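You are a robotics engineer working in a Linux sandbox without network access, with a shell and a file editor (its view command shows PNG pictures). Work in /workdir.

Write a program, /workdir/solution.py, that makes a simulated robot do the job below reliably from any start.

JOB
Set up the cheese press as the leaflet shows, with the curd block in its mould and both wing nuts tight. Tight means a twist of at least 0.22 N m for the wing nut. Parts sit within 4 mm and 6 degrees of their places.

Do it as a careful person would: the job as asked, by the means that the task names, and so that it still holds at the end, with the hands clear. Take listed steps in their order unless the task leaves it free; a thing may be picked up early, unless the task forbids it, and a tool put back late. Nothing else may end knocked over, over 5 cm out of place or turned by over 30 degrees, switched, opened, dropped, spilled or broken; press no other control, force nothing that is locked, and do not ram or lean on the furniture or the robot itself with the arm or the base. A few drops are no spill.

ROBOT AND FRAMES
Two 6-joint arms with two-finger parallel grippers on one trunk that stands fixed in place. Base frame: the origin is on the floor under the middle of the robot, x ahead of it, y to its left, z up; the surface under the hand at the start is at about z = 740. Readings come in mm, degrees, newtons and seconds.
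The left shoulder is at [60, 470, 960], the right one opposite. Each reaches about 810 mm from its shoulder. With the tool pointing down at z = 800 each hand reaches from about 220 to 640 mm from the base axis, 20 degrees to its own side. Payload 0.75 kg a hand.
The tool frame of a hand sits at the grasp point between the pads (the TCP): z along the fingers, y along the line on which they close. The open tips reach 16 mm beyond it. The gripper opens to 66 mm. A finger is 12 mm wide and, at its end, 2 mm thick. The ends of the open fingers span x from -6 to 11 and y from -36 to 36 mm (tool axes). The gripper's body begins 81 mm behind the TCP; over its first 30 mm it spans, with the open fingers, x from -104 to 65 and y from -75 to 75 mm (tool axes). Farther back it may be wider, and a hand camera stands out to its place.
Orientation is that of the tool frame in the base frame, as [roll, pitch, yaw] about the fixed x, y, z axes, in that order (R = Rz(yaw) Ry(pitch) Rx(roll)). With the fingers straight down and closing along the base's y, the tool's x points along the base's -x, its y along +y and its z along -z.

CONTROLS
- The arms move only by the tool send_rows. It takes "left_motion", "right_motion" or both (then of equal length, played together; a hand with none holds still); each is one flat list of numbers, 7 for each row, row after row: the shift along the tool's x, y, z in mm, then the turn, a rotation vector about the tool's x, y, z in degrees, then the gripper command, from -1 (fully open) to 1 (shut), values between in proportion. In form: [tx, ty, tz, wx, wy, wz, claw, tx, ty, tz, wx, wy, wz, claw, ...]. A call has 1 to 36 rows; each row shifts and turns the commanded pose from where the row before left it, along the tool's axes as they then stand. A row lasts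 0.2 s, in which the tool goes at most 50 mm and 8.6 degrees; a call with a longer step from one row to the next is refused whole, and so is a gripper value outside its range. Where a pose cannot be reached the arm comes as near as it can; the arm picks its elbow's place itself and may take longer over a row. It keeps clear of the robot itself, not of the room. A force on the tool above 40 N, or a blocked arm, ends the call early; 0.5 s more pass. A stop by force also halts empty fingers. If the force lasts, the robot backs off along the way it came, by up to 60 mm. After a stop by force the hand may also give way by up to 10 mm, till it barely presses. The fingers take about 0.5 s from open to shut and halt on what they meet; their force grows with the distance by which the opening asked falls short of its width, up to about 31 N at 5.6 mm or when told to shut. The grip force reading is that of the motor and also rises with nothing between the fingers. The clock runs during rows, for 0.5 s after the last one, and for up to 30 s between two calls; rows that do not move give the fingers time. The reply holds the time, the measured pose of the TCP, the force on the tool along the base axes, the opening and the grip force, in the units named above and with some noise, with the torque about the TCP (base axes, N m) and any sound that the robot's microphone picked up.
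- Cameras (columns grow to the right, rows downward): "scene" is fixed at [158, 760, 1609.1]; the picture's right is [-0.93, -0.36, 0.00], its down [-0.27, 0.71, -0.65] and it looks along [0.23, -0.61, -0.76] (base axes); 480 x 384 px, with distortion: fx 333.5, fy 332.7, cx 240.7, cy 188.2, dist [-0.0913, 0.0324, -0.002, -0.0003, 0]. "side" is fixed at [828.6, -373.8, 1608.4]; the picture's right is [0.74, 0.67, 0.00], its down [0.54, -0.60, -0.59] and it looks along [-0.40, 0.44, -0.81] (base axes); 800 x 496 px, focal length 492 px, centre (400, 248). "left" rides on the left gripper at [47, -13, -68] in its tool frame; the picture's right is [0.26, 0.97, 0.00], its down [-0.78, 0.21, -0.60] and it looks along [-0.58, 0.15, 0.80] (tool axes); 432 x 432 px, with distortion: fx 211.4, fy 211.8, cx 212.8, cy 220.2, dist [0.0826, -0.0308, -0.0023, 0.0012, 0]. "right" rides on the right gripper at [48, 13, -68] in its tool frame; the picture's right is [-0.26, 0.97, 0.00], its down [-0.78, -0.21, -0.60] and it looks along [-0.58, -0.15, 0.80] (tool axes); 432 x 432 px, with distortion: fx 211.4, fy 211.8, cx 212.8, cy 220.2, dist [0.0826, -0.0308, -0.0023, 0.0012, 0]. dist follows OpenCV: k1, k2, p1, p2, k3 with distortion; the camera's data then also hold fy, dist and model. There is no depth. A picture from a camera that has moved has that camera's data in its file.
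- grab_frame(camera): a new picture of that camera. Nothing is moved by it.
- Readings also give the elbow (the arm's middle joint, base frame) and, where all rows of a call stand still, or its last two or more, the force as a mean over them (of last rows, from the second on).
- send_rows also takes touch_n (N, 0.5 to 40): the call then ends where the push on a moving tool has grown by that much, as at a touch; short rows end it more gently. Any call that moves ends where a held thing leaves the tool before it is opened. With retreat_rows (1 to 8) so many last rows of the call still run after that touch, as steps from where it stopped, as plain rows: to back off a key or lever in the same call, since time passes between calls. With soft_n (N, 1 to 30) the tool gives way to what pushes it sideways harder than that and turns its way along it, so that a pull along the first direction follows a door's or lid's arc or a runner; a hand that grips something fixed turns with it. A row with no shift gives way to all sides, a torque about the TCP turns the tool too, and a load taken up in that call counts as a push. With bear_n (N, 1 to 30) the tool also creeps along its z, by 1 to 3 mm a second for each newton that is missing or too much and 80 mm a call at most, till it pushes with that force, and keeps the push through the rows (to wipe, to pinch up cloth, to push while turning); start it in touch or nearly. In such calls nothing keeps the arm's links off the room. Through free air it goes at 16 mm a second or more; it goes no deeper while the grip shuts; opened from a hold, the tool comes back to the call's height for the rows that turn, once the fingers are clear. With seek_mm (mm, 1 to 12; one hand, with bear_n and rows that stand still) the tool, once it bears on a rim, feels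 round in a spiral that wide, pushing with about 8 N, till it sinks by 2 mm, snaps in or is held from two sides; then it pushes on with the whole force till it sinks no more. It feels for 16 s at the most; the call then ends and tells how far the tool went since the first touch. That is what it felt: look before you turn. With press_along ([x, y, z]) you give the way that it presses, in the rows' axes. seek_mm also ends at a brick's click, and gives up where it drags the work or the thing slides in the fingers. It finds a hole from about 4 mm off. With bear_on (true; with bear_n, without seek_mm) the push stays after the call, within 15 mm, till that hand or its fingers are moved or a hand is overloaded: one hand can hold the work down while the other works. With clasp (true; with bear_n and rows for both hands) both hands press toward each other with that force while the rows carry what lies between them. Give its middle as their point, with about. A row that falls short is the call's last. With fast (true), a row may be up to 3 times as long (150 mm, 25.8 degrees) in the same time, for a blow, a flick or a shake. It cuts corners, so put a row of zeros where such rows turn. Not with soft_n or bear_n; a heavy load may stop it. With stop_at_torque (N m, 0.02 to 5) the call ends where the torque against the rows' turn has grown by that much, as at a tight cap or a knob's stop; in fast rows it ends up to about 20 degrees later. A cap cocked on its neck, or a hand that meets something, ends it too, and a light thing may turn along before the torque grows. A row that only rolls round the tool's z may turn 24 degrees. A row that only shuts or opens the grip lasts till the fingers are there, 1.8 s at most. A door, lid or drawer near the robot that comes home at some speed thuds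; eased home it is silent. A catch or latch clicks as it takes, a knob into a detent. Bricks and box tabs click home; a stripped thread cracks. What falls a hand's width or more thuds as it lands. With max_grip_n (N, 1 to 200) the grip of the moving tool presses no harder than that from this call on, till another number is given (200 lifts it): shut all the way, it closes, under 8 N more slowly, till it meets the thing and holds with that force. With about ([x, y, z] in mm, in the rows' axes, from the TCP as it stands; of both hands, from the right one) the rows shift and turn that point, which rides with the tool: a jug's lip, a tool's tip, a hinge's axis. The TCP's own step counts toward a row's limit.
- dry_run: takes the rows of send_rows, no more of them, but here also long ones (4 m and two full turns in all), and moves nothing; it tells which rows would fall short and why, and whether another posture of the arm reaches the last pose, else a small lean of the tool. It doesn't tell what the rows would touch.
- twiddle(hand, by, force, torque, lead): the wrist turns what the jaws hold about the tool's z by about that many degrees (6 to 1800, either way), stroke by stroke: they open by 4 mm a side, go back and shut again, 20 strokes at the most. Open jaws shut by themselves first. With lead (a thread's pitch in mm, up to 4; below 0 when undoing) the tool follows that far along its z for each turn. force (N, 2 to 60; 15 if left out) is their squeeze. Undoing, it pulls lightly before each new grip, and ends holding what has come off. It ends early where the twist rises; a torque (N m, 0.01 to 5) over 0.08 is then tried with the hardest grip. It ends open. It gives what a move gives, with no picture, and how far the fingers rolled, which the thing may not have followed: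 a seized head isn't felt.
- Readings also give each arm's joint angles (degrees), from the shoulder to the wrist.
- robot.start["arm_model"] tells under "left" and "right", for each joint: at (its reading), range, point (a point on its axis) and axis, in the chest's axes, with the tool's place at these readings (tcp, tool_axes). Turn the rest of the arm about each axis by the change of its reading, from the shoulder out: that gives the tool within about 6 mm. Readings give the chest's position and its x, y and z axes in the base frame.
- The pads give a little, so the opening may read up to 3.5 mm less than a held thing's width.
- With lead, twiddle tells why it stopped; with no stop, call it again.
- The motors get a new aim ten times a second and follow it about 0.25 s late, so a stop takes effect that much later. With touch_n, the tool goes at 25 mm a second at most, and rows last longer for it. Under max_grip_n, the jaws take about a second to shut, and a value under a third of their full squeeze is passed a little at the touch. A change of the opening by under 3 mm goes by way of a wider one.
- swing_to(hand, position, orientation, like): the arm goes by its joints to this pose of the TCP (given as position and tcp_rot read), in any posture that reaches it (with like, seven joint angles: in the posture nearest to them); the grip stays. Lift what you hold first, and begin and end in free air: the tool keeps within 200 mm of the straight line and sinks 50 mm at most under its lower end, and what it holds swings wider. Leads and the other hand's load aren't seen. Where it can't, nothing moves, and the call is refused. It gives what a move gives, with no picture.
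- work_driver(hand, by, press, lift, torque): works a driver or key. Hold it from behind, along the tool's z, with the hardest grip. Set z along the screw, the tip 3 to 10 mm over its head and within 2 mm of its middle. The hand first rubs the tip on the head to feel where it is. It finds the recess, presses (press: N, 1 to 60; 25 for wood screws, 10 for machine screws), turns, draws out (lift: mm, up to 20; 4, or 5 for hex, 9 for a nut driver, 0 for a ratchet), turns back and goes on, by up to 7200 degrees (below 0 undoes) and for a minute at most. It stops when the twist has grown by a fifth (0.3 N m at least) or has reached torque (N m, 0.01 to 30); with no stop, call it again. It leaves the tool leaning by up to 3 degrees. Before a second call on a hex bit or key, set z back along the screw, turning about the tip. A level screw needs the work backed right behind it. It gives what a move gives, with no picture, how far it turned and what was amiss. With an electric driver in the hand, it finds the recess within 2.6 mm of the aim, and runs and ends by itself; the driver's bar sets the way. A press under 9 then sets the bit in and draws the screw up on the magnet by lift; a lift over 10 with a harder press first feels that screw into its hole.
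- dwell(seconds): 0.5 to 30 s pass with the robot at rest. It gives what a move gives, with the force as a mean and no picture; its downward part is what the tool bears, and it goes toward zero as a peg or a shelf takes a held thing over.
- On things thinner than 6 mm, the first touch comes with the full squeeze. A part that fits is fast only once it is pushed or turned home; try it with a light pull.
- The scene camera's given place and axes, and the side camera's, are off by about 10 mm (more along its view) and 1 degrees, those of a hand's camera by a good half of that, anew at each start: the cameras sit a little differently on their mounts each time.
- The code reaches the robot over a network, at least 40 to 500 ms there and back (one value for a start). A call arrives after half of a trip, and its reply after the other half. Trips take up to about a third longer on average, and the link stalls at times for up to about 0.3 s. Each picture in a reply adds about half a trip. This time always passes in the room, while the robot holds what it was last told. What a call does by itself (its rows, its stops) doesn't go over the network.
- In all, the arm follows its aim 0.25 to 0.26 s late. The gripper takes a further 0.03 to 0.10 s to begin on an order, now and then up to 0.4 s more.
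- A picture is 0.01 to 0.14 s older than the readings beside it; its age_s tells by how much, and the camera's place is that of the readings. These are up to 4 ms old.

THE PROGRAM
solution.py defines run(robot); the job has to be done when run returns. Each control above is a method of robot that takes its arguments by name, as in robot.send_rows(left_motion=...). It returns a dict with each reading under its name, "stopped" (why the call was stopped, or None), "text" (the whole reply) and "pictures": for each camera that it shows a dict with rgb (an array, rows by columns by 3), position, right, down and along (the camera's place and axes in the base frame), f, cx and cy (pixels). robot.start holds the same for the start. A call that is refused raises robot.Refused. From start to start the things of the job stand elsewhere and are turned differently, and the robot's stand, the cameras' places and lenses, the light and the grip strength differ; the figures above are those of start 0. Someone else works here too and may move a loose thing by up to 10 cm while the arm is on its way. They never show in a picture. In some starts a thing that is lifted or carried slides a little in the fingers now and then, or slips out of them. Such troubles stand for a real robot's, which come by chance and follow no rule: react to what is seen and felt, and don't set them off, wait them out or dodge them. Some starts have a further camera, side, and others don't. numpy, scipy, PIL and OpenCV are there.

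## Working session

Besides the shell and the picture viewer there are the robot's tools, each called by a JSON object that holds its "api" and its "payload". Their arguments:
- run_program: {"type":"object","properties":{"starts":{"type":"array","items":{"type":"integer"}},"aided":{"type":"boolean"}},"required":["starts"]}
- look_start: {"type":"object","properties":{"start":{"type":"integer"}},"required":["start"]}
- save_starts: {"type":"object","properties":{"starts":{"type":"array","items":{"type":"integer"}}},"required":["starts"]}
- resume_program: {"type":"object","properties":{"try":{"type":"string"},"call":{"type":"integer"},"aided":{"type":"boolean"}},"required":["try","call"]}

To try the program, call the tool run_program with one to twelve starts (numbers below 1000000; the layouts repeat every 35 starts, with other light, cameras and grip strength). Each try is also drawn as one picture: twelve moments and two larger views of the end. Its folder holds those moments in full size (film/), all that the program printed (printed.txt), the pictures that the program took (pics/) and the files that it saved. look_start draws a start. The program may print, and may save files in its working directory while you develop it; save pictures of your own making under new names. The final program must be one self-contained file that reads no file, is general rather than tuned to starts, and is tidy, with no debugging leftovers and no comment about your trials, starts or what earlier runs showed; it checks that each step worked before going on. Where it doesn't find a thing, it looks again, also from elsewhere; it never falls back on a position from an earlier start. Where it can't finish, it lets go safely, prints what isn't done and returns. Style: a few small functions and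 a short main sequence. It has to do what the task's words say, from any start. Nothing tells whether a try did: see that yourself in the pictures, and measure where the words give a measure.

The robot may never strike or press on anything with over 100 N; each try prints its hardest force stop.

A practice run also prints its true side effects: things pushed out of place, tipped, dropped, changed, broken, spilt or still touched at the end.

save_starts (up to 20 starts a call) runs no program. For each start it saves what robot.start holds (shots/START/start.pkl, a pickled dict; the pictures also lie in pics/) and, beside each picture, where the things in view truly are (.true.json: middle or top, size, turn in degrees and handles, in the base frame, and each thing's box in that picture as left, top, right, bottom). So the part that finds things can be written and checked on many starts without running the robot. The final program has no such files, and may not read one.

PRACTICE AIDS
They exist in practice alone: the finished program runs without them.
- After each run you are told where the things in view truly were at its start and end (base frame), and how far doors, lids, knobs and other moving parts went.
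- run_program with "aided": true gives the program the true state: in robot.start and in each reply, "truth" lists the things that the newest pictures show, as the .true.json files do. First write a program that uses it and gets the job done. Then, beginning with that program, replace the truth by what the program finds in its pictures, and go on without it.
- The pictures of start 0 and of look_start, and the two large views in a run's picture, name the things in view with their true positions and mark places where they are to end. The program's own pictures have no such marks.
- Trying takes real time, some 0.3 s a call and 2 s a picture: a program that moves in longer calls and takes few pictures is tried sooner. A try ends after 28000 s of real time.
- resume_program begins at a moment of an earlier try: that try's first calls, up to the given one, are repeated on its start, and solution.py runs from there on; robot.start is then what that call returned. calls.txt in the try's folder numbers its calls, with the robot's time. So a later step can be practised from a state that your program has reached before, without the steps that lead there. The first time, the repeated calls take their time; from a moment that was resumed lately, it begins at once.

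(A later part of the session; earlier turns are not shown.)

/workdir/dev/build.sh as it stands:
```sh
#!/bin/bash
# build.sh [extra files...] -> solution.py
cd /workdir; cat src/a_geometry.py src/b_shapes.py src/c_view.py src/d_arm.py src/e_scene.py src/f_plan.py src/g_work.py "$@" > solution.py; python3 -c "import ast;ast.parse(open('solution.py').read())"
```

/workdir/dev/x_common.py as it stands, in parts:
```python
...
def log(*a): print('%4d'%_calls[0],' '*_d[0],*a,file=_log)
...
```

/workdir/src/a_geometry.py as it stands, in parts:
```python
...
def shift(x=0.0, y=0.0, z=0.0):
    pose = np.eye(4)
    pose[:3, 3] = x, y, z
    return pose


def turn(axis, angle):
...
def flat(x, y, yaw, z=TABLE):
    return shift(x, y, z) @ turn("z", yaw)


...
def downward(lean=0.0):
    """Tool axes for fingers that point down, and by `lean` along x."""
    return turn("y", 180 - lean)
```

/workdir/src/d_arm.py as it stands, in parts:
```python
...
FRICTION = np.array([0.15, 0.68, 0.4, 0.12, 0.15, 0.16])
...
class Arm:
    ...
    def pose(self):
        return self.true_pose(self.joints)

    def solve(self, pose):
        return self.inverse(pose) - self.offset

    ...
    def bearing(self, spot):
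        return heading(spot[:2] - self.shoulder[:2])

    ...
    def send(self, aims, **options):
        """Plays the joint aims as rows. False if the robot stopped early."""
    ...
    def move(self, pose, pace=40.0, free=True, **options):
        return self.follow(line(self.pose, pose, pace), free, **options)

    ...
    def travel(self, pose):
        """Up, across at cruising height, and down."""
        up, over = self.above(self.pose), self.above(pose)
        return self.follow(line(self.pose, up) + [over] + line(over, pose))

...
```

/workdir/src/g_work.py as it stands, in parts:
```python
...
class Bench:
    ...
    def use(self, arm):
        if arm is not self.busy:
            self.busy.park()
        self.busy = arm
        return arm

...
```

```bash
cd /workdir; sed -n '/install grid/,$p' runs/017*/trace.txt | grep -v 'pick \|let_go\|insert\|install' | cut -c1-100 | sed -E 's/ +/ /g' | head -110
```

```text
 118 see grid [-0.2 -0.5 -0.8 -0.4 -0.1 0.1] q0.92 sh0.75 
 131 held grid [ 0.5 0.4 -1.6 -0.5 -6.3 -0.1] w 57.0
 131 see base [-1.9 0.1 -1.1 -0.4 -0.3 0.4] q0.46 sh0.13 
 137 settled [ 1.2 -1.1 2.2]
 138 lowered [ 1.5 -0.3 0.6] F [-0.4 0.4 1. ]
 139 lowered [ 1.2 -0.4 1.7] F [-0.4 0.4 2.9]
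 140 lowered [ 1.9 -1.9 3.4] F [-1.3 1.7 6. ]
 145 see mould [-0.4 -0.2 -0.1 0.3 -0.4 0.1] q0.70 sh1.00 
 153 held mould [-3.1 0.4 -5.3 0.2 4.6 0.2] w 56.8
 153 see base [ 0. 0. 0.7 -0.3 -0.3 0.3] q0.45 sh0.31 
 159 settled [ 2.1 -0.1 0. ]
 160 lowered [-0. -0.6 0.4] F [ 0.9 -1.6 1.2]
 161 lowered [-0.3 -0.5 2.6] F [ 0.1 -1.6 4.9]
 166 see curd [-1.1 2.3 1.9 3.1 1.9 0.1] q0.65 sh1.00 
 178 held curd [-0.9 -0.3 1.9 -0.2 -0.7 0.1] w 45.7
 178 see base [-0.5 0.1 -1.3 0.4 -0.1 -0.6] q0.57 sh0.14 
 184 settled [-0. -1.8 3.6]
 185 lowered [-2.7 1.8 -4.8] F [ 1.7 -3.3 -1.1]
 186 lowered [-0.8 0.9 2.4] F [ 0.1 1.6 -1. ]
 187 lowered [-0.6 0.6 4.5] F [-0.4 -0.1 -0.2]
 193 see block [-0.3 -0.2 0.1 0.3 0.3 -0.1] q0.73 sh1.00 
 205 held block [-0.2 -0. -0.4 0.6 -0.2 0. ] w 21.2
 205 see base [ 2.1 -1.2 1.1 0.5 0.8 -0.1] q0.48 sh0.34 
 209 settled [-0. -0.5 -0.8]
 210 lowered [1.4 2. 8.1] F [ 1. -0.2 4.9]
 212 held block [-0.2 0.2 -0. 0.3 0.4 -0. ] w 21.2
 212 see base [ 0.1 0. -0.2 -0. -0. 0. ] q0.53 sh0.31 
 218 settled [ 0.3 0.2 -0.8]
 219 lowered [-0.8 0.2 2.5] F [0.3 0.7 1.1]
 220 lowered [-0.6 0.5 4.9] F [ 1. -0.4 1.3]
 225 see bar [-0.1 -0. 0.4 0. -0.1 -0. ] q0.91 sh0.72 
 235 held bar [-0.4 0.1 -3. -0.2 0.8 -0. ] w 35.2
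 235 see base [-0.2 0.5 0.7 0.2 0.3 0.2] q0.65 sh0.17 
 239 settled [-0.2 -0.3 -0.9]
 240 lowered [-1. 0.4 1.7] F [1.4 0.8 0.6]
 241 lowered [-1. 0.3 1.9] F [-1.1 1. 0.4]
 242 lowered [-1.3 -0.1 0.5] F [0.2 1.7 0.9]
 243 lowered [0. 0.9 8.2] F [-2. -3.8 14.3]
 245 held bar [ 0.1 0. 0. -0. 0.2 0. ] w 35.2
 245 see base [-0.2 0.3 -0.8 -0. 0.2 0. ] q0.62 sh0.18 
 249 settled [0.4 0.2 0.8]
 250 lowered [1. 0.7 3.1] F [0.7 0. 0.7]
 251 lowered [0.7 0.2 1.6] F [1. 0.5 0.4]
 252 lowered [1. 0.6 3.1] F [ 1. -0.6 0.8]
 253 lowered [1.2 1.1 8.7] F [-1.8 -3.8 14.4]
 255 held bar [-0.4 0. -0. 0. 0.7 -0. ] w 35.2
 255 see base [-0.1 0. -0.2 -0. 0.2 0. ] q0.62 sh0.18 
 261 settled [ 0.1 -1.2 -1.4]
 262 lowered [0.4 0.3 3.7] F [0.7 0. 0.9]
 263 lowered [0.7 0.9 4.6] F [-0.5 -0.2 1.5]
 265 held bar [-0.1 -0. 0.1 -0. -0. -0. ] w 35.2
 265 see base [-0.1 -0.2 0.1 0.1 0.1 0. ] q0.65 sh0.18 
 271 settled [ 0.5 -0.2 -0.2]
 272 lowered [1.4 1. 7.8] F [-0.6 0.3 12.7]
 274 held bar [ 0. 0.1 -0.1 -0.1 0.6 0. ] w 35.2
 274 see base [ 0.1 -0.1 0.1 -0. 0.1 0.1] q0.62 sh0.19 
 280 settled [ 0. -0.7 1.9]
 281 lowered [1.9 0.8 7.1] F [-0.7 -0.7 5.7]
 283 held bar [-0.1 -0. 0. 0. 0.6 0. ] w 35.2
 283 see base [-0.1 0.2 0.5 0.3 0.1 -0.1] q0.65 sh0.19 
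 289 settled [-1.1 -1.5 -3.8]
 290 lowered [-0.1 1.3 6.1] F [ 0.2 -0.3 2.2]
 292 held bar [-0. 0. -0.1 -0. -0. 0. ] w 35.2
 292 see base [-0.2 0. -0.9 -0.3 0. 0.1] q0.65 sh0.18 
 298 settled [1.2 0.5 2.4]
 299 lowered [ 1.3 -0.1 4.6] F [ 0.5 -0.4 4.7]
 301 held bar [ 0.2 -0. 0.1 -0. -1.4 0. ] w 35.2
 301 see base [ 0.2 -0.4 1.1 0.3 0.1 -0.1] q0.68 sh0.17 
 307 settled [0.1 0.1 4.6]
 308 lowered [0.7 1. 3.4] F [0. 1.6 0.7]
 309 lowered [1.3 1.2 2.9] F [-0.2 -0.9 1.6]
 310 lowered [0.9 0.7 2.6] F [-0.9 0.9 0.7]
 311 lowered [1.6 0.8 7.9] F [-1.6 -0.4 13.5]
 313 held bar [-0.1 0. -0. -0. 1. 0. ] w 35.2
 313 see base [-0.1 0.1 -0.5 -0.3 0. 0.1] q0.58 sh0.19 
 319 settled [-3. -1.4 -0.3]
 320 lowered [-0.1 -0. 7.4] F [-1.5 -0.8 9.8]
```

```bash
cd /workdir
cat > dev/e6.py <<'E'
def run(robot):
    b=Bench(robot); out={}
    for a,spot in ((b.arms[0],(337,-47)),(b.arms[1],(337,-47))):
        b.use(a); P=flat(*spot,a.bearing(np.array(spot)),950)@downward(10*(a.sign>0)); a.travel(P); a.move(P); a.move(P)
        g=a.solve(P); up=a.solve(shift(z=5)@P); w=np.where(up>g,-1,1); c=g+a.sag
        back=up+a.sag-(FRICTION+.3)*w; end=c+FRICTION*w
        V={'fast':[back,end,end],'slow':[back]+list(np.linspace(back,end,8))+[end],'slowhold':[back]+list(np.linspace(back,end,8))+[end]*6,
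           'dither':[c+(FRICTION+.25)*k for k in (1.5,-1.4,1.2,-1,.85,-.7,.55,-.4,.2,0)],'same':[end,end],'tiny':None}
        for name,aims in V.items():
            E=[];Q=[]
            for i in range(8):
                a.send(aims or [end+(i%2)*.01]*2); E.append(a.pose[:3,3]-P[:3,3]); Q.append(a.reply[a.side+'_joint angles'])
            E=np.array(E)@turn('z',a.bearing(np.array(spot)))[:3,:3]; log(a.side,name,'mean',E.mean(0),'sd',E.std(0).round(2).tolist(),'joint sd',np.std(Q,0).round(2).tolist())
E
dev/build.sh dev/x_common.py dev/e6.py
```

```text
(no output)
```

{"api": "run_program", "payload": {"starts": [0], "aided": true}}

```text
start 0: the program ran to its end; ended at 240 s after 106 calls; force stops 0; side effects: none; picture: runs/018_start0/film.png
truly, at the start (base frame, mm): press base middle [501.0, 44.0, 827.0], turned 8.0 degrees; drain grid middle [525.0, 228.0, 746.0], turned -131.0 degrees; cheese mould middle [450.0, 363.0, 765.0], turned 28.0 degrees; curd block middle [459.0, 534.0, 772.0], turned 130.0 degrees; press block middle [301.0, -108.0, 760.0], turned -159.0 degrees; cross bar middle [376.0, -235.0, 749.0], turned -2.0 degrees; spacer sleeve middle [551.0, -316.0, 750.0], turned 72.0 degrees; spacer sleeve middle [250.0, 99.0, 750.0], turned -51.0 degrees; wing nut middle [332.0, 134.0, 752.0], turned -102.0 degrees; wing nut middle [548.0, -208.0, 752.0], turned 49.0 degrees
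truly, at the end (base frame, mm): press base middle [501.0, 44.0, 827.0], turned 8.0 degrees; drain grid middle [525.0, 228.0, 746.0], turned -131.0 degrees; cheese mould middle [450.0, 363.0, 765.0], turned 28.0 degrees; curd block middle [459.0, 534.0, 772.0], turned 130.0 degrees; press block middle [301.0, -108.0, 760.0], turned -159.0 degrees; cross bar middle [376.0, -235.0, 749.0], turned -2.0 degrees; spacer sleeve middle [551.0, -316.0, 750.0], turned 72.0 degrees; spacer sleeve middle [250.0, 99.0, 750.0], turned -51.0 degrees; wing nut middle [332.0, 134.0, 752.0], turned -102.0 degrees; wing nut middle [548.0, -208.0, 752.0], turned 49.0 degrees; curd board middle [533.0, 516.0, 746.0], turned -76.0 degrees
```

```bash
cd /workdir; cat runs/018*/trace.txt
```

```text
  14  left fast mean [-0.1  2.5  3.8] sd [0.65, 0.55, 1.9] joint sd [0.07, 0.07, 0.0, 0.42, 0.11, 0.31, 0.09]
  22  left slow mean [0.6 1.1 1.5] sd [0.45, 0.61, 2.0] joint sd [0.06, 0.19, 0.0, 0.48, 0.09, 0.37, 0.1]
  30  left slowhold mean [ 1.7 -0.9  2.7] sd [0.48, 0.79, 1.86] joint sd [0.09, 0.16, 0.0, 0.45, 0.05, 0.27, 0.08]
  38  left dither mean [ 2.8 -1.8  5.6] sd [1.01, 0.86, 2.64] joint sd [0.1, 0.26, 0.0, 0.49, 0.09, 0.26, 0.16]
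  46  left same mean [ 2.4 -0.1  2.6] sd [0.16, 0.07, 0.81] joint sd [0.0, 0.08, 0.0, 0.05, 0.0, 0.0, 0.0]
  54  left tiny mean [ 2.5 -0.2  4.9] sd [0.04, 0.12, 0.58] joint sd [0.0, 0.07, 0.0, 0.0, 0.0, 0.04, 0.0]
  66  right fast mean [-2.4 -3.1 -1. ] sd [0.96, 1.12, 2.9] joint sd [0.13, 0.2, 0.0, 0.33, 0.12, 0.21, 0.13]
  74  right slow mean [-2.2 -4.7  1.6] sd [0.47, 0.6, 1.4] joint sd [0.08, 0.11, 0.0, 0.3, 0.05, 0.2, 0.07]
  82  right slowhold mean [-2.4 -5.6  2.2] sd [0.33, 0.75, 1.12] joint sd [0.11, 0.09, 0.0, 0.2, 0.1, 0.16, 0.12]
  90  right dither mean [-1.7 -5.8  4. ] sd [0.48, 0.59, 1.21] joint sd [0.07, 0.08, 0.0, 0.31, 0.06, 0.22, 0.14]
  98  right same mean [-1.6 -5.2  3.3] sd [0.04, 0.12, 0.17] joint sd [0.0, 0.04, 0.0, 0.05, 0.0, 0.03, 0.0]
 106  right tiny mean [-1.7 -4.8  2.8] sd [0.07, 0.12, 0.15] joint sd [0.05, 0.0, 0.0, 0.0, 0.0, 0.04, 0.0]
```

```bash
cd /workdir && wc -l src/* dev/* && cat dev/build.sh
```

```text
    70 src/a_geometry.py
   115 src/b_shapes.py
   204 src/c_view.py
   144 src/d_arm.py
   105 src/e_scene.py
   130 src/f_plan.py
   313 src/g_work.py
    23 dev/basefit.pkl
    19 dev/basefit2.pkl
     3 dev/build.sh
    10 dev/crop.py
    53 dev/d_arm0.py
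    30 dev/dv.py
    16 dev/e1.py
    17 dev/e2.py
    22 dev/e3.py
     6 dev/e4.py
    13 dev/e5.py
    13 dev/e6.py
    18 dev/e7.py
    13 dev/ed.py
     6 dev/g1.py
    13 dev/g2.py
    12 dev/g3.py
    33 dev/kin0.py
    30 dev/lib0.py
    18 dev/mock0.py
    12 dev/montage.py
   100 dev/mount.pkl
    25 dev/mount2.pkl
   148 dev/obs0.pkl
    46 dev/p1.py
    10 dev/pics.py
     6 dev/sv12.pkl
     4 dev/sv16.pkl
     4 dev/sv18.pkl
     2 dev/sv19.pkl
     5 dev/sv20.pkl
     4 dev/sv29.pkl
     1 dev/sv4.pkl
     6 dev/sv7.pkl
    26 dev/t1.py
    23 dev/t2.py
    18 dev/t3.py
    27 dev/t4.py
    28 dev/t5.py
    34 dev/t6.py
    34 dev/t7.py
    29 dev/t8.py
    14 dev/truth.py
    14 dev/u1.py
    16 dev/u2.py
    25 dev/u3.py
    26 dev/u4.py
   146 dev/vis0.py
    10 dev/vw.py
    82 dev/x_common.py
  2374 total
#!/bin/bash
# build.sh [extra files...] -> solution.py
cd /workdir; cat src/a_geometry.py src/b_shapes.py src/c_view.py src/d_arm.py src/e_scene.py src/f_plan.py src/g_work.py "$@" > solution.py; python3 -c "import ast;ast.parse(open('solution.py').read())"
```

```bash
cd /workdir && cat src/a_geometry.py src/b_shapes.py src/c_view.py
```

```text
"""Sets up the cheese press: grid, mould, curd, press block, cross bar, sleeves and wing nuts."""
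import math
from collections import namedtuple
from functools import lru_cache
from itertools import islice, permutations, product

import cv2
import numpy as np
from numpy.linalg import inv, norm
from scipy.spatial import ConvexHull
from scipy.spatial.transform import Rotation

TABLE = 740.0


# ---------------------------------------------------------------- poses (4 x 4, mm and degrees)

def shift(x=0.0, y=0.0, z=0.0):
    pose = np.eye(4)
    pose[:3, 3] = x, y, z
    return pose


def turn(axis, angle):
    i, j = {"x": (1, 2), "y": (2, 0), "z": (0, 1)}[axis]
    pose = np.eye(4)
    pose[i, i] = pose[j, j] = math.cos(math.radians(angle))
    pose[j, i] = math.sin(math.radians(angle))
    pose[i, j] = -pose[j, i]
    return pose


def frame(position, axes):
    pose = shift(*position)
    pose[:3, :3] = axes
    return pose


def twist(step):
    """The pose given by a shift and a rotation vector."""
    return frame(step[:3], cv2.Rodrigues(np.radians(step[3:]))[0])


def untwist(pose):
    return np.r_[pose[:3, 3], Rotation.from_matrix(pose[:3, :3]).as_rotvec(degrees=True)]


def apply(pose, points):
    return np.asarray(points) @ pose[:3, :3].T + pose[:3, 3]


def flat(x, y, yaw, z=TABLE):
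    return shift(x, y, z) @ turn("z", yaw)


def heading(vector):
    return math.degrees(math.atan2(vector[1], vector[0]))


def line(start, end, pace=40.0):
    """Poses from `start` straight to `end`, at most `pace` mm apart."""
    change = untwist(inv(start) @ end)
    count = math.ceil(max(norm(change[:3]) / pace, norm(change[3:]) / 7, 0.01))
    return [start @ twist(change * (i + 1) / count) for i in range(count)]


def downward(lean=0.0):
    """Tool axes for fingers that point down, and by `lean` along x."""
    return turn("y", 180 - lean)


# ---------------------------------------------------------------- shapes

def prism(outline, low, high):
    return np.array([(x, y, z) for x, y in outline for z in (low, high)], float)


def box(length, width, low, high, x=0.0, y=0.0):
    return prism([(x + a * length / 2, y + b * width / 2) for a in (1, -1) for b in (1, -1)], low, high)


def slab(profile, thickness):
    return np.array([(x, y, z) for x, z in profile for y in (thickness / 2, -thickness / 2)], float)


def ring(diameter, z, x=0.0, y=0.0, sides=16):
    angles = np.arange(sides) * 2 * np.pi / sides
    return np.c_[x + diameter / 2 * np.cos(angles), y + diameter / 2 * np.sin(angles), np.full(sides, z)]


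def cylinder(diameter, low, high, x=0.0, sides=16):
    return prism(ring(diameter, 0, x, 0, sides)[:, :2], low, high)


def mirrored(solid, *signs):
    return [np.array(solid, float) * (a, b, 1) for a, b in signs]


class Shape:
    """Convex solids, sampled along their edges and along closed lines drawn on their tops."""

    def __init__(self, solids, lines=(), step=2.0):
        hulls = [ConvexHull(solid) for solid in solids]
        planes = [np.unique(hull.equations.round(6), axis=0) for hull in hulls]
        self.planes = np.array([np.resize(p, (max(map(len, planes)), 4)) for p in planes])
        self.solids = solids
        self.corners = np.vstack(solids)
        self.radius = norm(self.corners, axis=1).max()
        edges = [(a, b, (0, 0, 1), (0, 0, -1)) for line in lines for a, b in zip(line, np.roll(line, 1, 0))]
        for hull in hulls:
            normals = hull.equations[:, :3]
            edges += [(*hull.points[np.intersect1d(face, hull.simplices[j])], normals[i], normals[j])
                      for i, face in enumerate(hull.simplices) for j in hull.neighbors[i]
                      if j > i and normals[i] @ normals[j] < 0.9999]
        samples = []
        for a, b, left, right in edges:
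            count = max(1, round(norm(b - a) / step))
            samples += [(a + (b - a) * (i + 0.5) / count, (b - a) / norm(b - a), left, right) for i in range(count)]
        self.points, self.tangents, self.left, self.right = np.array(samples, float).transpose(1, 0, 2)
        _, sparse = np.unique((self.points / 7).round(), axis=0, return_index=True)
        self.probes = np.r_[self.points[sparse], self.corners]

    def keep(self, chosen):
        self.points, self.tangents, self.left, self.right = (
            values[chosen] for values in (self.points, self.tangents, self.left, self.right))

    def heights(self, points):
        """How far each point lies outside each plane of each solid."""
        return self.planes[..., :3] @ np.transpose(points) + self.planes[..., 3:]

    def distances(self, points):
        return self.heights(points).max(1).min(0)

    def hides(self, points, eye, margin=-0.15):
        far, near = self.heights(points) - margin, self.heights([eye]) - margin
        crossing = far / np.where(far == near, 1e-9, far - near)
        entered, left = np.where(far > 0, crossing, 0).max(1), np.where(near > 0, crossing, 1).min(1)
        return (~((far > 0) & (near > 0)).any(1) & (entered < left)).any(0)

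    def outline(self, eye):
        """Indices of the edge points that show from `eye`."""
        left, right = [((eye - self.points) * side).sum(1) > 0 for side in (self.left, self.right)]
        sharp = (self.left * self.right).sum(1) < 0.8
        index = np.flatnonzero((left ^ right) | (left & right & sharp))
        return index[~self.hides(self.points[index], eye)]


ENDS, SIDES = ((1, 1), (-1, 1)), ((1, 1), (1, -1))
CORNERS = ((1, 1), (1, -1), (-1, 1), (-1, -1))
ROD, ROD_TOP = 88.0, 175.0
GUIDE = ((0, 33.5), (3.7, 33.5), (3.7, 51.8), (0.7, 56.8), (0, 56.8))
WING = ((8.5, 3), (14, 6), (23, 16), (23, 22), (19, 24), (14, 20), (8.5, 12))
SHAPES = {
    "base": Shape([box(247.6, 147.8, 3.6, 32), box(143.7, 103.3, 32, 34.3)]
                  + mirrored(cylinder(7.8, 32, ROD_TOP, ROD), *ENDS)
                  + mirrored(cylinder(14.7, 32, 38.8, ROD, 6), *ENDS)
                  + mirrored([(x, 34.4 - d, z) for d, z in GUIDE for x in (34, 57)], *CORNERS)
                  + mirrored([(57 - d, y, z) for d, z in GUIDE for y in (15.8, 34.4)], *CORNERS), step=3),
    "grid": Shape([box(104, 58, 0, 12)], [ring(4.8, 12, 13.4 * i, 17.1 * j, 6) for i in range(-3, 4) for j in (-1, 0, 1)]),
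    "mould": Shape(mirrored(box(104, 3.3, 0, 50, 0, 27.35), *SIDES) + mirrored(box(3.3, 51.4, 0, 50, 50.35), *ENDS)),
    "curd": Shape([np.r_[box(90, 44, 0, 40), box(92, 44, 1, 39), box(90, 46, 1, 39)]]),
    "block": Shape([box(94, 48, 0, 12.6), box(62.6, 22.1, 12.6, 40)]),
    "bar": Shape([box(220, 36, 0, 18)], [ring(10, 18, ROD), ring(10, 18, -ROD)]),
    "sleeve": Shape([cylinder(22, 0, 20, sides=24)], [ring(9.5, 20)], step=1.5),
    "nut": Shape([cylinder(18, 0, 12)] + mirrored(slab(WING, 4.4), *ENDS), [ring(9, 12)], step=1.5),
    "board": Shape([box(140, 90, 0, 12)], step=3),
    "leaflet": Shape([[(x, y + d, z) for x in (210, -210) for y, z in ((-96, 2), (39, 265)) for d in (0, 2)]], step=8),
}
FINGER = ((-0.8, 0, 14.5), (8.8, 0, 14.5), (-0.8, 2.5, 14.5), (8.8, 2.5, 14.5),
          (-34.6, 9.2, -81), (-34.6, 42, -81), (28.5, 42.4, -81), (20, 9.2, -81))


def fingers(width):
    return mirrored(np.add(FINGER, (0, width / 2 - 0.5, 0)), *SIDES)



@lru_cache(None)
def hand(width):
    """The fingers at an opening, with the gripper's rail, the wrist, the block on one side and the camera on the other."""
    knuckle = [(x, y + width / 2, -42) for x in (-27, 27) for y in (4, 22)]
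    return Shape([np.r_[finger, wide] for finger, wide in zip(fingers(width), mirrored(knuckle, *SIDES))]
                 + [box(58, 150, -105, -76, -4), box(76, 70, -240, -105)]
                 + [slab(((-100, -90), (-108, -118), (-64, -137), (-35, -128), (-35, -110), (-72, -90)), 48),
                    slab(((25, -80), (54, -69), (65, -82), (51, -94), (25, -90)), 50)], step=5)

# ---------------------------------------------------------------- pictures

def camera_pose(picture):
    axes = np.c_[picture["right"], picture["down"], picture["along"]]
    return frame(picture["position"], Rotation.from_matrix(axes).as_matrix())


def sample(image, pixels):
    return cv2.remap(image, pixels.astype(np.float32), None, cv2.INTER_LINEAR, borderMode=cv2.BORDER_REPLICATE)


class View:
    """A hand camera's picture. `pose` is where the camera truly was; `blind` covers the fingers and the rim."""

    def __init__(self, picture):
        self.rgb = picture["rgb"]
        self.pose = np.eye(4)
        self.focal = np.array([picture["f"], picture.get("fy", picture["f"])])
        self.centre = np.array([picture["cx"], picture["cy"]])
        self.dist = np.array(picture.get("dist", np.zeros(5)), float)
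        self.smooth = cv2.GaussianBlur(self.rgb.astype(np.float32), (0, 0), 0.7)
        red, green, blue = (self.smooth / 130).transpose(2, 0, 1)
        self.features = np.dstack([(red + green + blue) * 0.23, (red - green) * 2.5, (red + green - 2 * blue) * 0.75])
        self.blind = np.zeros(red.shape, np.float32)
        self.tints = None

    def rays(self, pixels):
        matrix = np.r_[np.c_[np.diag(self.focal), self.centre], [[0, 0, 1]]]
        ideal = cv2.undistortPoints(np.array(pixels, float).reshape(-1, 1, 2), matrix, self.dist)[:, 0]
        return np.c_[ideal, np.ones(len(ideal))] @ self.pose[:3, :3].T

    def ground(self, pixels, z):
        rays = self.rays(pixels)
        return self.pose[:3, 3] + rays * (z - self.pose[2, 3]) / np.minimum(rays[:, 2:], -0.05)

    def project(self, points):
        local = apply(inv(self.pose), points)
        x, y = [local[..., i] / np.maximum(local[..., 2], 1) for i in (0, 1)]
        k1, k2, p1, p2, k3 = self.dist
        r = np.minimum(x * x + y * y, 3)
        gain = 1 + r * (k1 + r * (k2 + r * k3))
        return np.stack([x * gain + 2 * p1 * x * y + p2 * (r + 2 * x * x),
                         y * gain + 2 * p2 * x * y + p1 * (r + 2 * y * y)], -1) * self.focal + self.centre

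    def cover(self, shape, pose):
        """Marks what the shape hides, and the picture's rim, as blind."""
        rows, columns = self.blind.shape
        grid = np.mgrid[:rows:2, :columns:2][::-1].reshape(2, -1).T + 0.5
        eye = self.pose[:3, 3]
        hidden = shape.hides(apply(inv(pose), eye + 300 * self.rays(grid)), apply(inv(pose), eye), 1.0)
        self.blind = cv2.resize(hidden.reshape(-1, (columns + 1) // 2).astype(np.float32), (columns, rows))
        self.blind[:2] = self.blind[-2:] = self.blind[:, :2] = self.blind[:, -2:] = 1

    def outline(self, shape, pose, others=()):
        """Visible edge points of a shape, their pixels and normals, and the share of the outline that they make up."""
        eye = self.pose[:3, 3]
        index = shape.outline(apply(inv(pose), eye))
        points = apply(pose, shape.points[index])
        pixels = self.project(points)
        along = self.project(points + 0.1 * shape.tangents[index] @ pose[:3, :3].T) - pixels
        normals = along[:, ::-1] * (1, -1) / (norm(along, axis=1, keepdims=True) + 1e-9)
        seen = sample(self.blind, pixels[None])[0] < 0.1
        for other, place in others:
            seen &= ~other.hides(apply(inv(place), points), apply(inv(place), eye), 0.3)
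        return shape.points[index[seen]], pixels[seen], normals[seen], seen.mean()

    def edges(self, pixels, normals, span):
        """Offset and weight of the likeliest edge along each normal."""
        offsets = np.arange(-span - 1, span + 1.01, 0.5)
        line = pixels[:, None] + offsets[:, None] * normals[:, None]
        colours = cv2.remap(self.features, line.astype(np.float32), None, cv2.INTER_CUBIC, borderMode=cv2.BORDER_REPLICATE)
        slope = norm(colours[:, 2:] - colours[:, :-2], axis=2)
        before, here, after, offsets = slope[:, :-2], slope[:, 1:-1], slope[:, 2:], offsets[2:-2]
        peaks = (here >= after) & (here > before) & (sample(self.blind, line)[:, 2:-2] < 0.1)
        score = peaks * np.sqrt(here) * np.exp(-(offsets / span) ** 2)
        best = np.arange(len(score)), score.argmax(1)
        a, b, c = before[best], here[best], after[best]
        fine = 0.25 * np.clip((a - c) / np.minimum(a - 2 * b + c, -1e-6), -1, 1)
        return offsets[best[1]] + fine, np.clip(b / 0.12, 0, 1) ** 2 * peaks[best]

    def fit(self, shape, pose, spread, others=(), prior=None, spans=(6, 4, 3, 2, 2)):
        """Pulls a pose onto the picture's edges, within `spread` (mm and degrees, own axes) of the prior."""
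        prior = pose if prior is None else prior
        stiffness = np.diag(np.array(spread, float) ** -2)
        for span in spans:
            points, pixels, normals, share = self.outline(shape, pose, others)
            if len(points) < 12:
                return Sighting(pose, 0.0, 0.0, stiffness * 0)
            offsets, weights = self.edges(pixels, normals, span)
            goals = pixels + offsets[:, None] * normals
            nudged = np.array([points] + [apply(twist(step), points) for step in np.eye(6) * 0.01])
            for _ in range(3):
                errors = ((goals - self.project(apply(pose, nudged))) * normals).sum(2)
                slopes = (errors[0] - errors[1:]) * 100
                weighted = slopes * weights / (1 + (4 * errors[0] / span) ** 2) / (span / 2) ** 2
                information = weighted @ slopes.T
                pull = weighted @ errors[0] - stiffness @ untwist(inv(prior) @ pose)
                pose = pose @ twist(np.linalg.solve(information + stiffness, pull))
        return Sighting(pose, np.mean(weights * (abs(errors[0]) < 1)), share, information)

    def mask(self, kind):
        """Where the picture has the colours of this kind of part, judged against the table's colour."""
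        if self.tints is None:
            red, green, blue = np.log(self.smooth + 8).transpose(2, 0, 1)
            tints = np.array([red - green, green - blue, green])
            table = (abs(tints[0] - 0.07) < 0.1) & (abs(tints[1] - 0.45) < 0.2) & (self.blind == 0)
            self.tints = tints - np.median(tints[:, table | ~table.any()], axis=1)[:, None, None]
        hits = np.any([colour(*self.tints) for colour in COLOURS[kind]], axis=0)
        return (hits & (self.blind == 0)).astype(np.uint8)

    def silhouette(self, shape, pose):
        image = np.zeros(self.blind.shape, np.uint8)
        for solid in shape.solids:
            pixels = np.clip(self.project(apply(pose, solid)), -2000, 2000)
            cv2.fillConvexPoly(image, cv2.convexHull((pixels * 4).round().astype(np.int32)), 1, shift=2)
        return image

    def agreement(self, kind, pose, others=()):
        """The share of the part's silhouette that has its colour, less the share just around it."""
        clear, mask = self.blind == 0, self.mask(kind)
        inside = self.silhouette(SHAPES[kind], pose)
        around = cv2.dilate(inside, np.ones((9, 9))) > cv2.dilate(inside, np.ones((3, 3)))
        for other, place in others:
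            clear &= (self.silhouette(other, place) == 0) | (inside & mask > 0)
        inside = cv2.erode(inside, np.ones((2, 2))) > 0
        return mask[inside & clear].sum() / ((inside & clear).sum() + 1) - mask[around & clear].sum() / ((around & clear).sum() + 1)

    def guesses(self, kind, z, taken, count):
        """Level poses at which the part best fills a patch of its colour, away from the `taken` pixels."""
        shape, mask = SHAPES[kind], self.mask(kind)
        grain = max(shape.radius / 20, 1.5)
        scale = self.focal[0] / (self.pose[2, 3] - z)
        pitch = max(round(grain * scale * 0.8), 2)
        patches = np.zeros_like(mask)
        for contour in cv2.findContours(mask & ~taken, cv2.RETR_EXTERNAL, cv2.CHAIN_APPROX_SIMPLE)[0]:
            if 0.03 < cv2.contourArea(contour) / (shape.radius * scale) ** 2 < (12 if shape.radius < 40 else np.inf):
                cv2.fillConvexPoly(patches, cv2.convexHull(contour), 1)
        seeds = np.argwhere(patches[::pitch, ::pitch])[:, ::-1] * pitch
        usable = np.flatnonzero(shape.points[:, 2] < (32.1 if kind == "base" else np.inf))
        usable = usable[abs(shape.points[usable, :2]).max(1) > (73 if kind == "base" else 0)]
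        index = usable[np.linspace(0, len(usable) - 1, 60).astype(int)]
        spots = self.ground(np.r_[seeds, [self.centre]], z + shape.points[index, 2].mean())[:-1] * (1, 1, 0) + (0, 0, z)
        spots = spots[(spots[:, 0] > 200) & (spots[:, 0] < 860) & (abs(spots[:, 1]) < 650)][:20000]
        if not len(spots):
            return []
        outward = shape.left[index] + shape.right[index]
        outward *= grain / (norm(outward, axis=1, keepdims=True) + 1e-9)
        probes = np.r_[shape.points[index] - 0.5 * outward, shape.points[index] + 1.5 * outward]
        signs = cv2.GaussianBlur((2.0 * mask - 1).astype(np.float32) * (1 - self.blind), (0, 0), pitch * 0.5)
        yaws = {"sleeve": [0], "leaflet": range(-120, -59, 4)}.get(kind, range(0, 180, 9))
        scores = np.array([sample(signs, self.project(spots[:, None] + apply(turn("z", yaw), probes)))
                           @ np.repeat([1 / 60, -0.6 / 60], 60) for yaw in yaws])
        poses = []
        while len(poses) < count and scores.max() > 0.2:
            i, j = np.unravel_index(scores.argmax(), scores.shape)
            poses.append(shift(*spots[j]) @ turn("z", yaws[i]))
            scores[:, norm(spots - spots[j], axis=1) < max(shape.radius / 3, 18)] = 0
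        return poses


def red(a, b, light):
    return a > 0.35


def blue(a, b, light):
    return (a < -0.17) & (b < -0.48)


def brass(a, b, light):
    return (b + 1.5 * a > 0.3) & (b > 0.08)


def wood(a, b, light):
    return (a - 0.15 * b > 0.07) & (a < 0.35) & (abs(b) < 0.22)


def white(a, b, light):
    return (b < -0.17) & (abs(a + 0.05) < 0.12) & (light > -0.55)


def grey(a, b, light):
    return (b < -0.24) & (abs(a + 0.08) < 0.12) & (light < -0.35)


COLOURS = {"leaflet": [white], "base": [wood, white], "bar": [red], "board": [wood], "mould": [white],
           "curd": [white], "grid": [blue], "block": [wood], "nut": [brass], "sleeve": [grey]}
Sighting = namedtuple("Sighting", "pose quality share information")


def find_mount(picture, nominal, width):
    """The camera's true pose in the tool frame, from where the open fingers show."""
    view, tips = View(picture), Shape(fingers(width), step=1.5)
    view.pose, eye = nominal, nominal[:3, 3]
    points, pixels, normals, _ = view.outline(tips, np.eye(4))
    outward = [~tips.hides(eye + 300 * view.rays(pixels + side * normals), eye, 0) for side in (2, -2)]
    rim = (outward[0] ^ outward[1]) & (points[:, 2] > -24)
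    points, normals = points[rim], (normals * np.where(outward[0], 2, -2)[:, None])[rim]
    moves = np.mgrid[-14:15, -14:15, -18:19:2].reshape(3, -1).T @ nominal[:3, :3].T
    light = cv2.GaussianBlur(np.log(view.smooth.max(2) + 20), (0, 0), 2)
    pixels = view.project(points + moves[:, None])
    move = moves[(sample(light, pixels + normals) - sample(light, pixels - normals)).mean(1).argmax()]
    tips.keep(np.isin(tips.points, points).all(1))
    return inv(view.fit(tips, shift(*move), (5, 5, 5, 0.1, 0.1, 0.1)).pose) @ nominal
```

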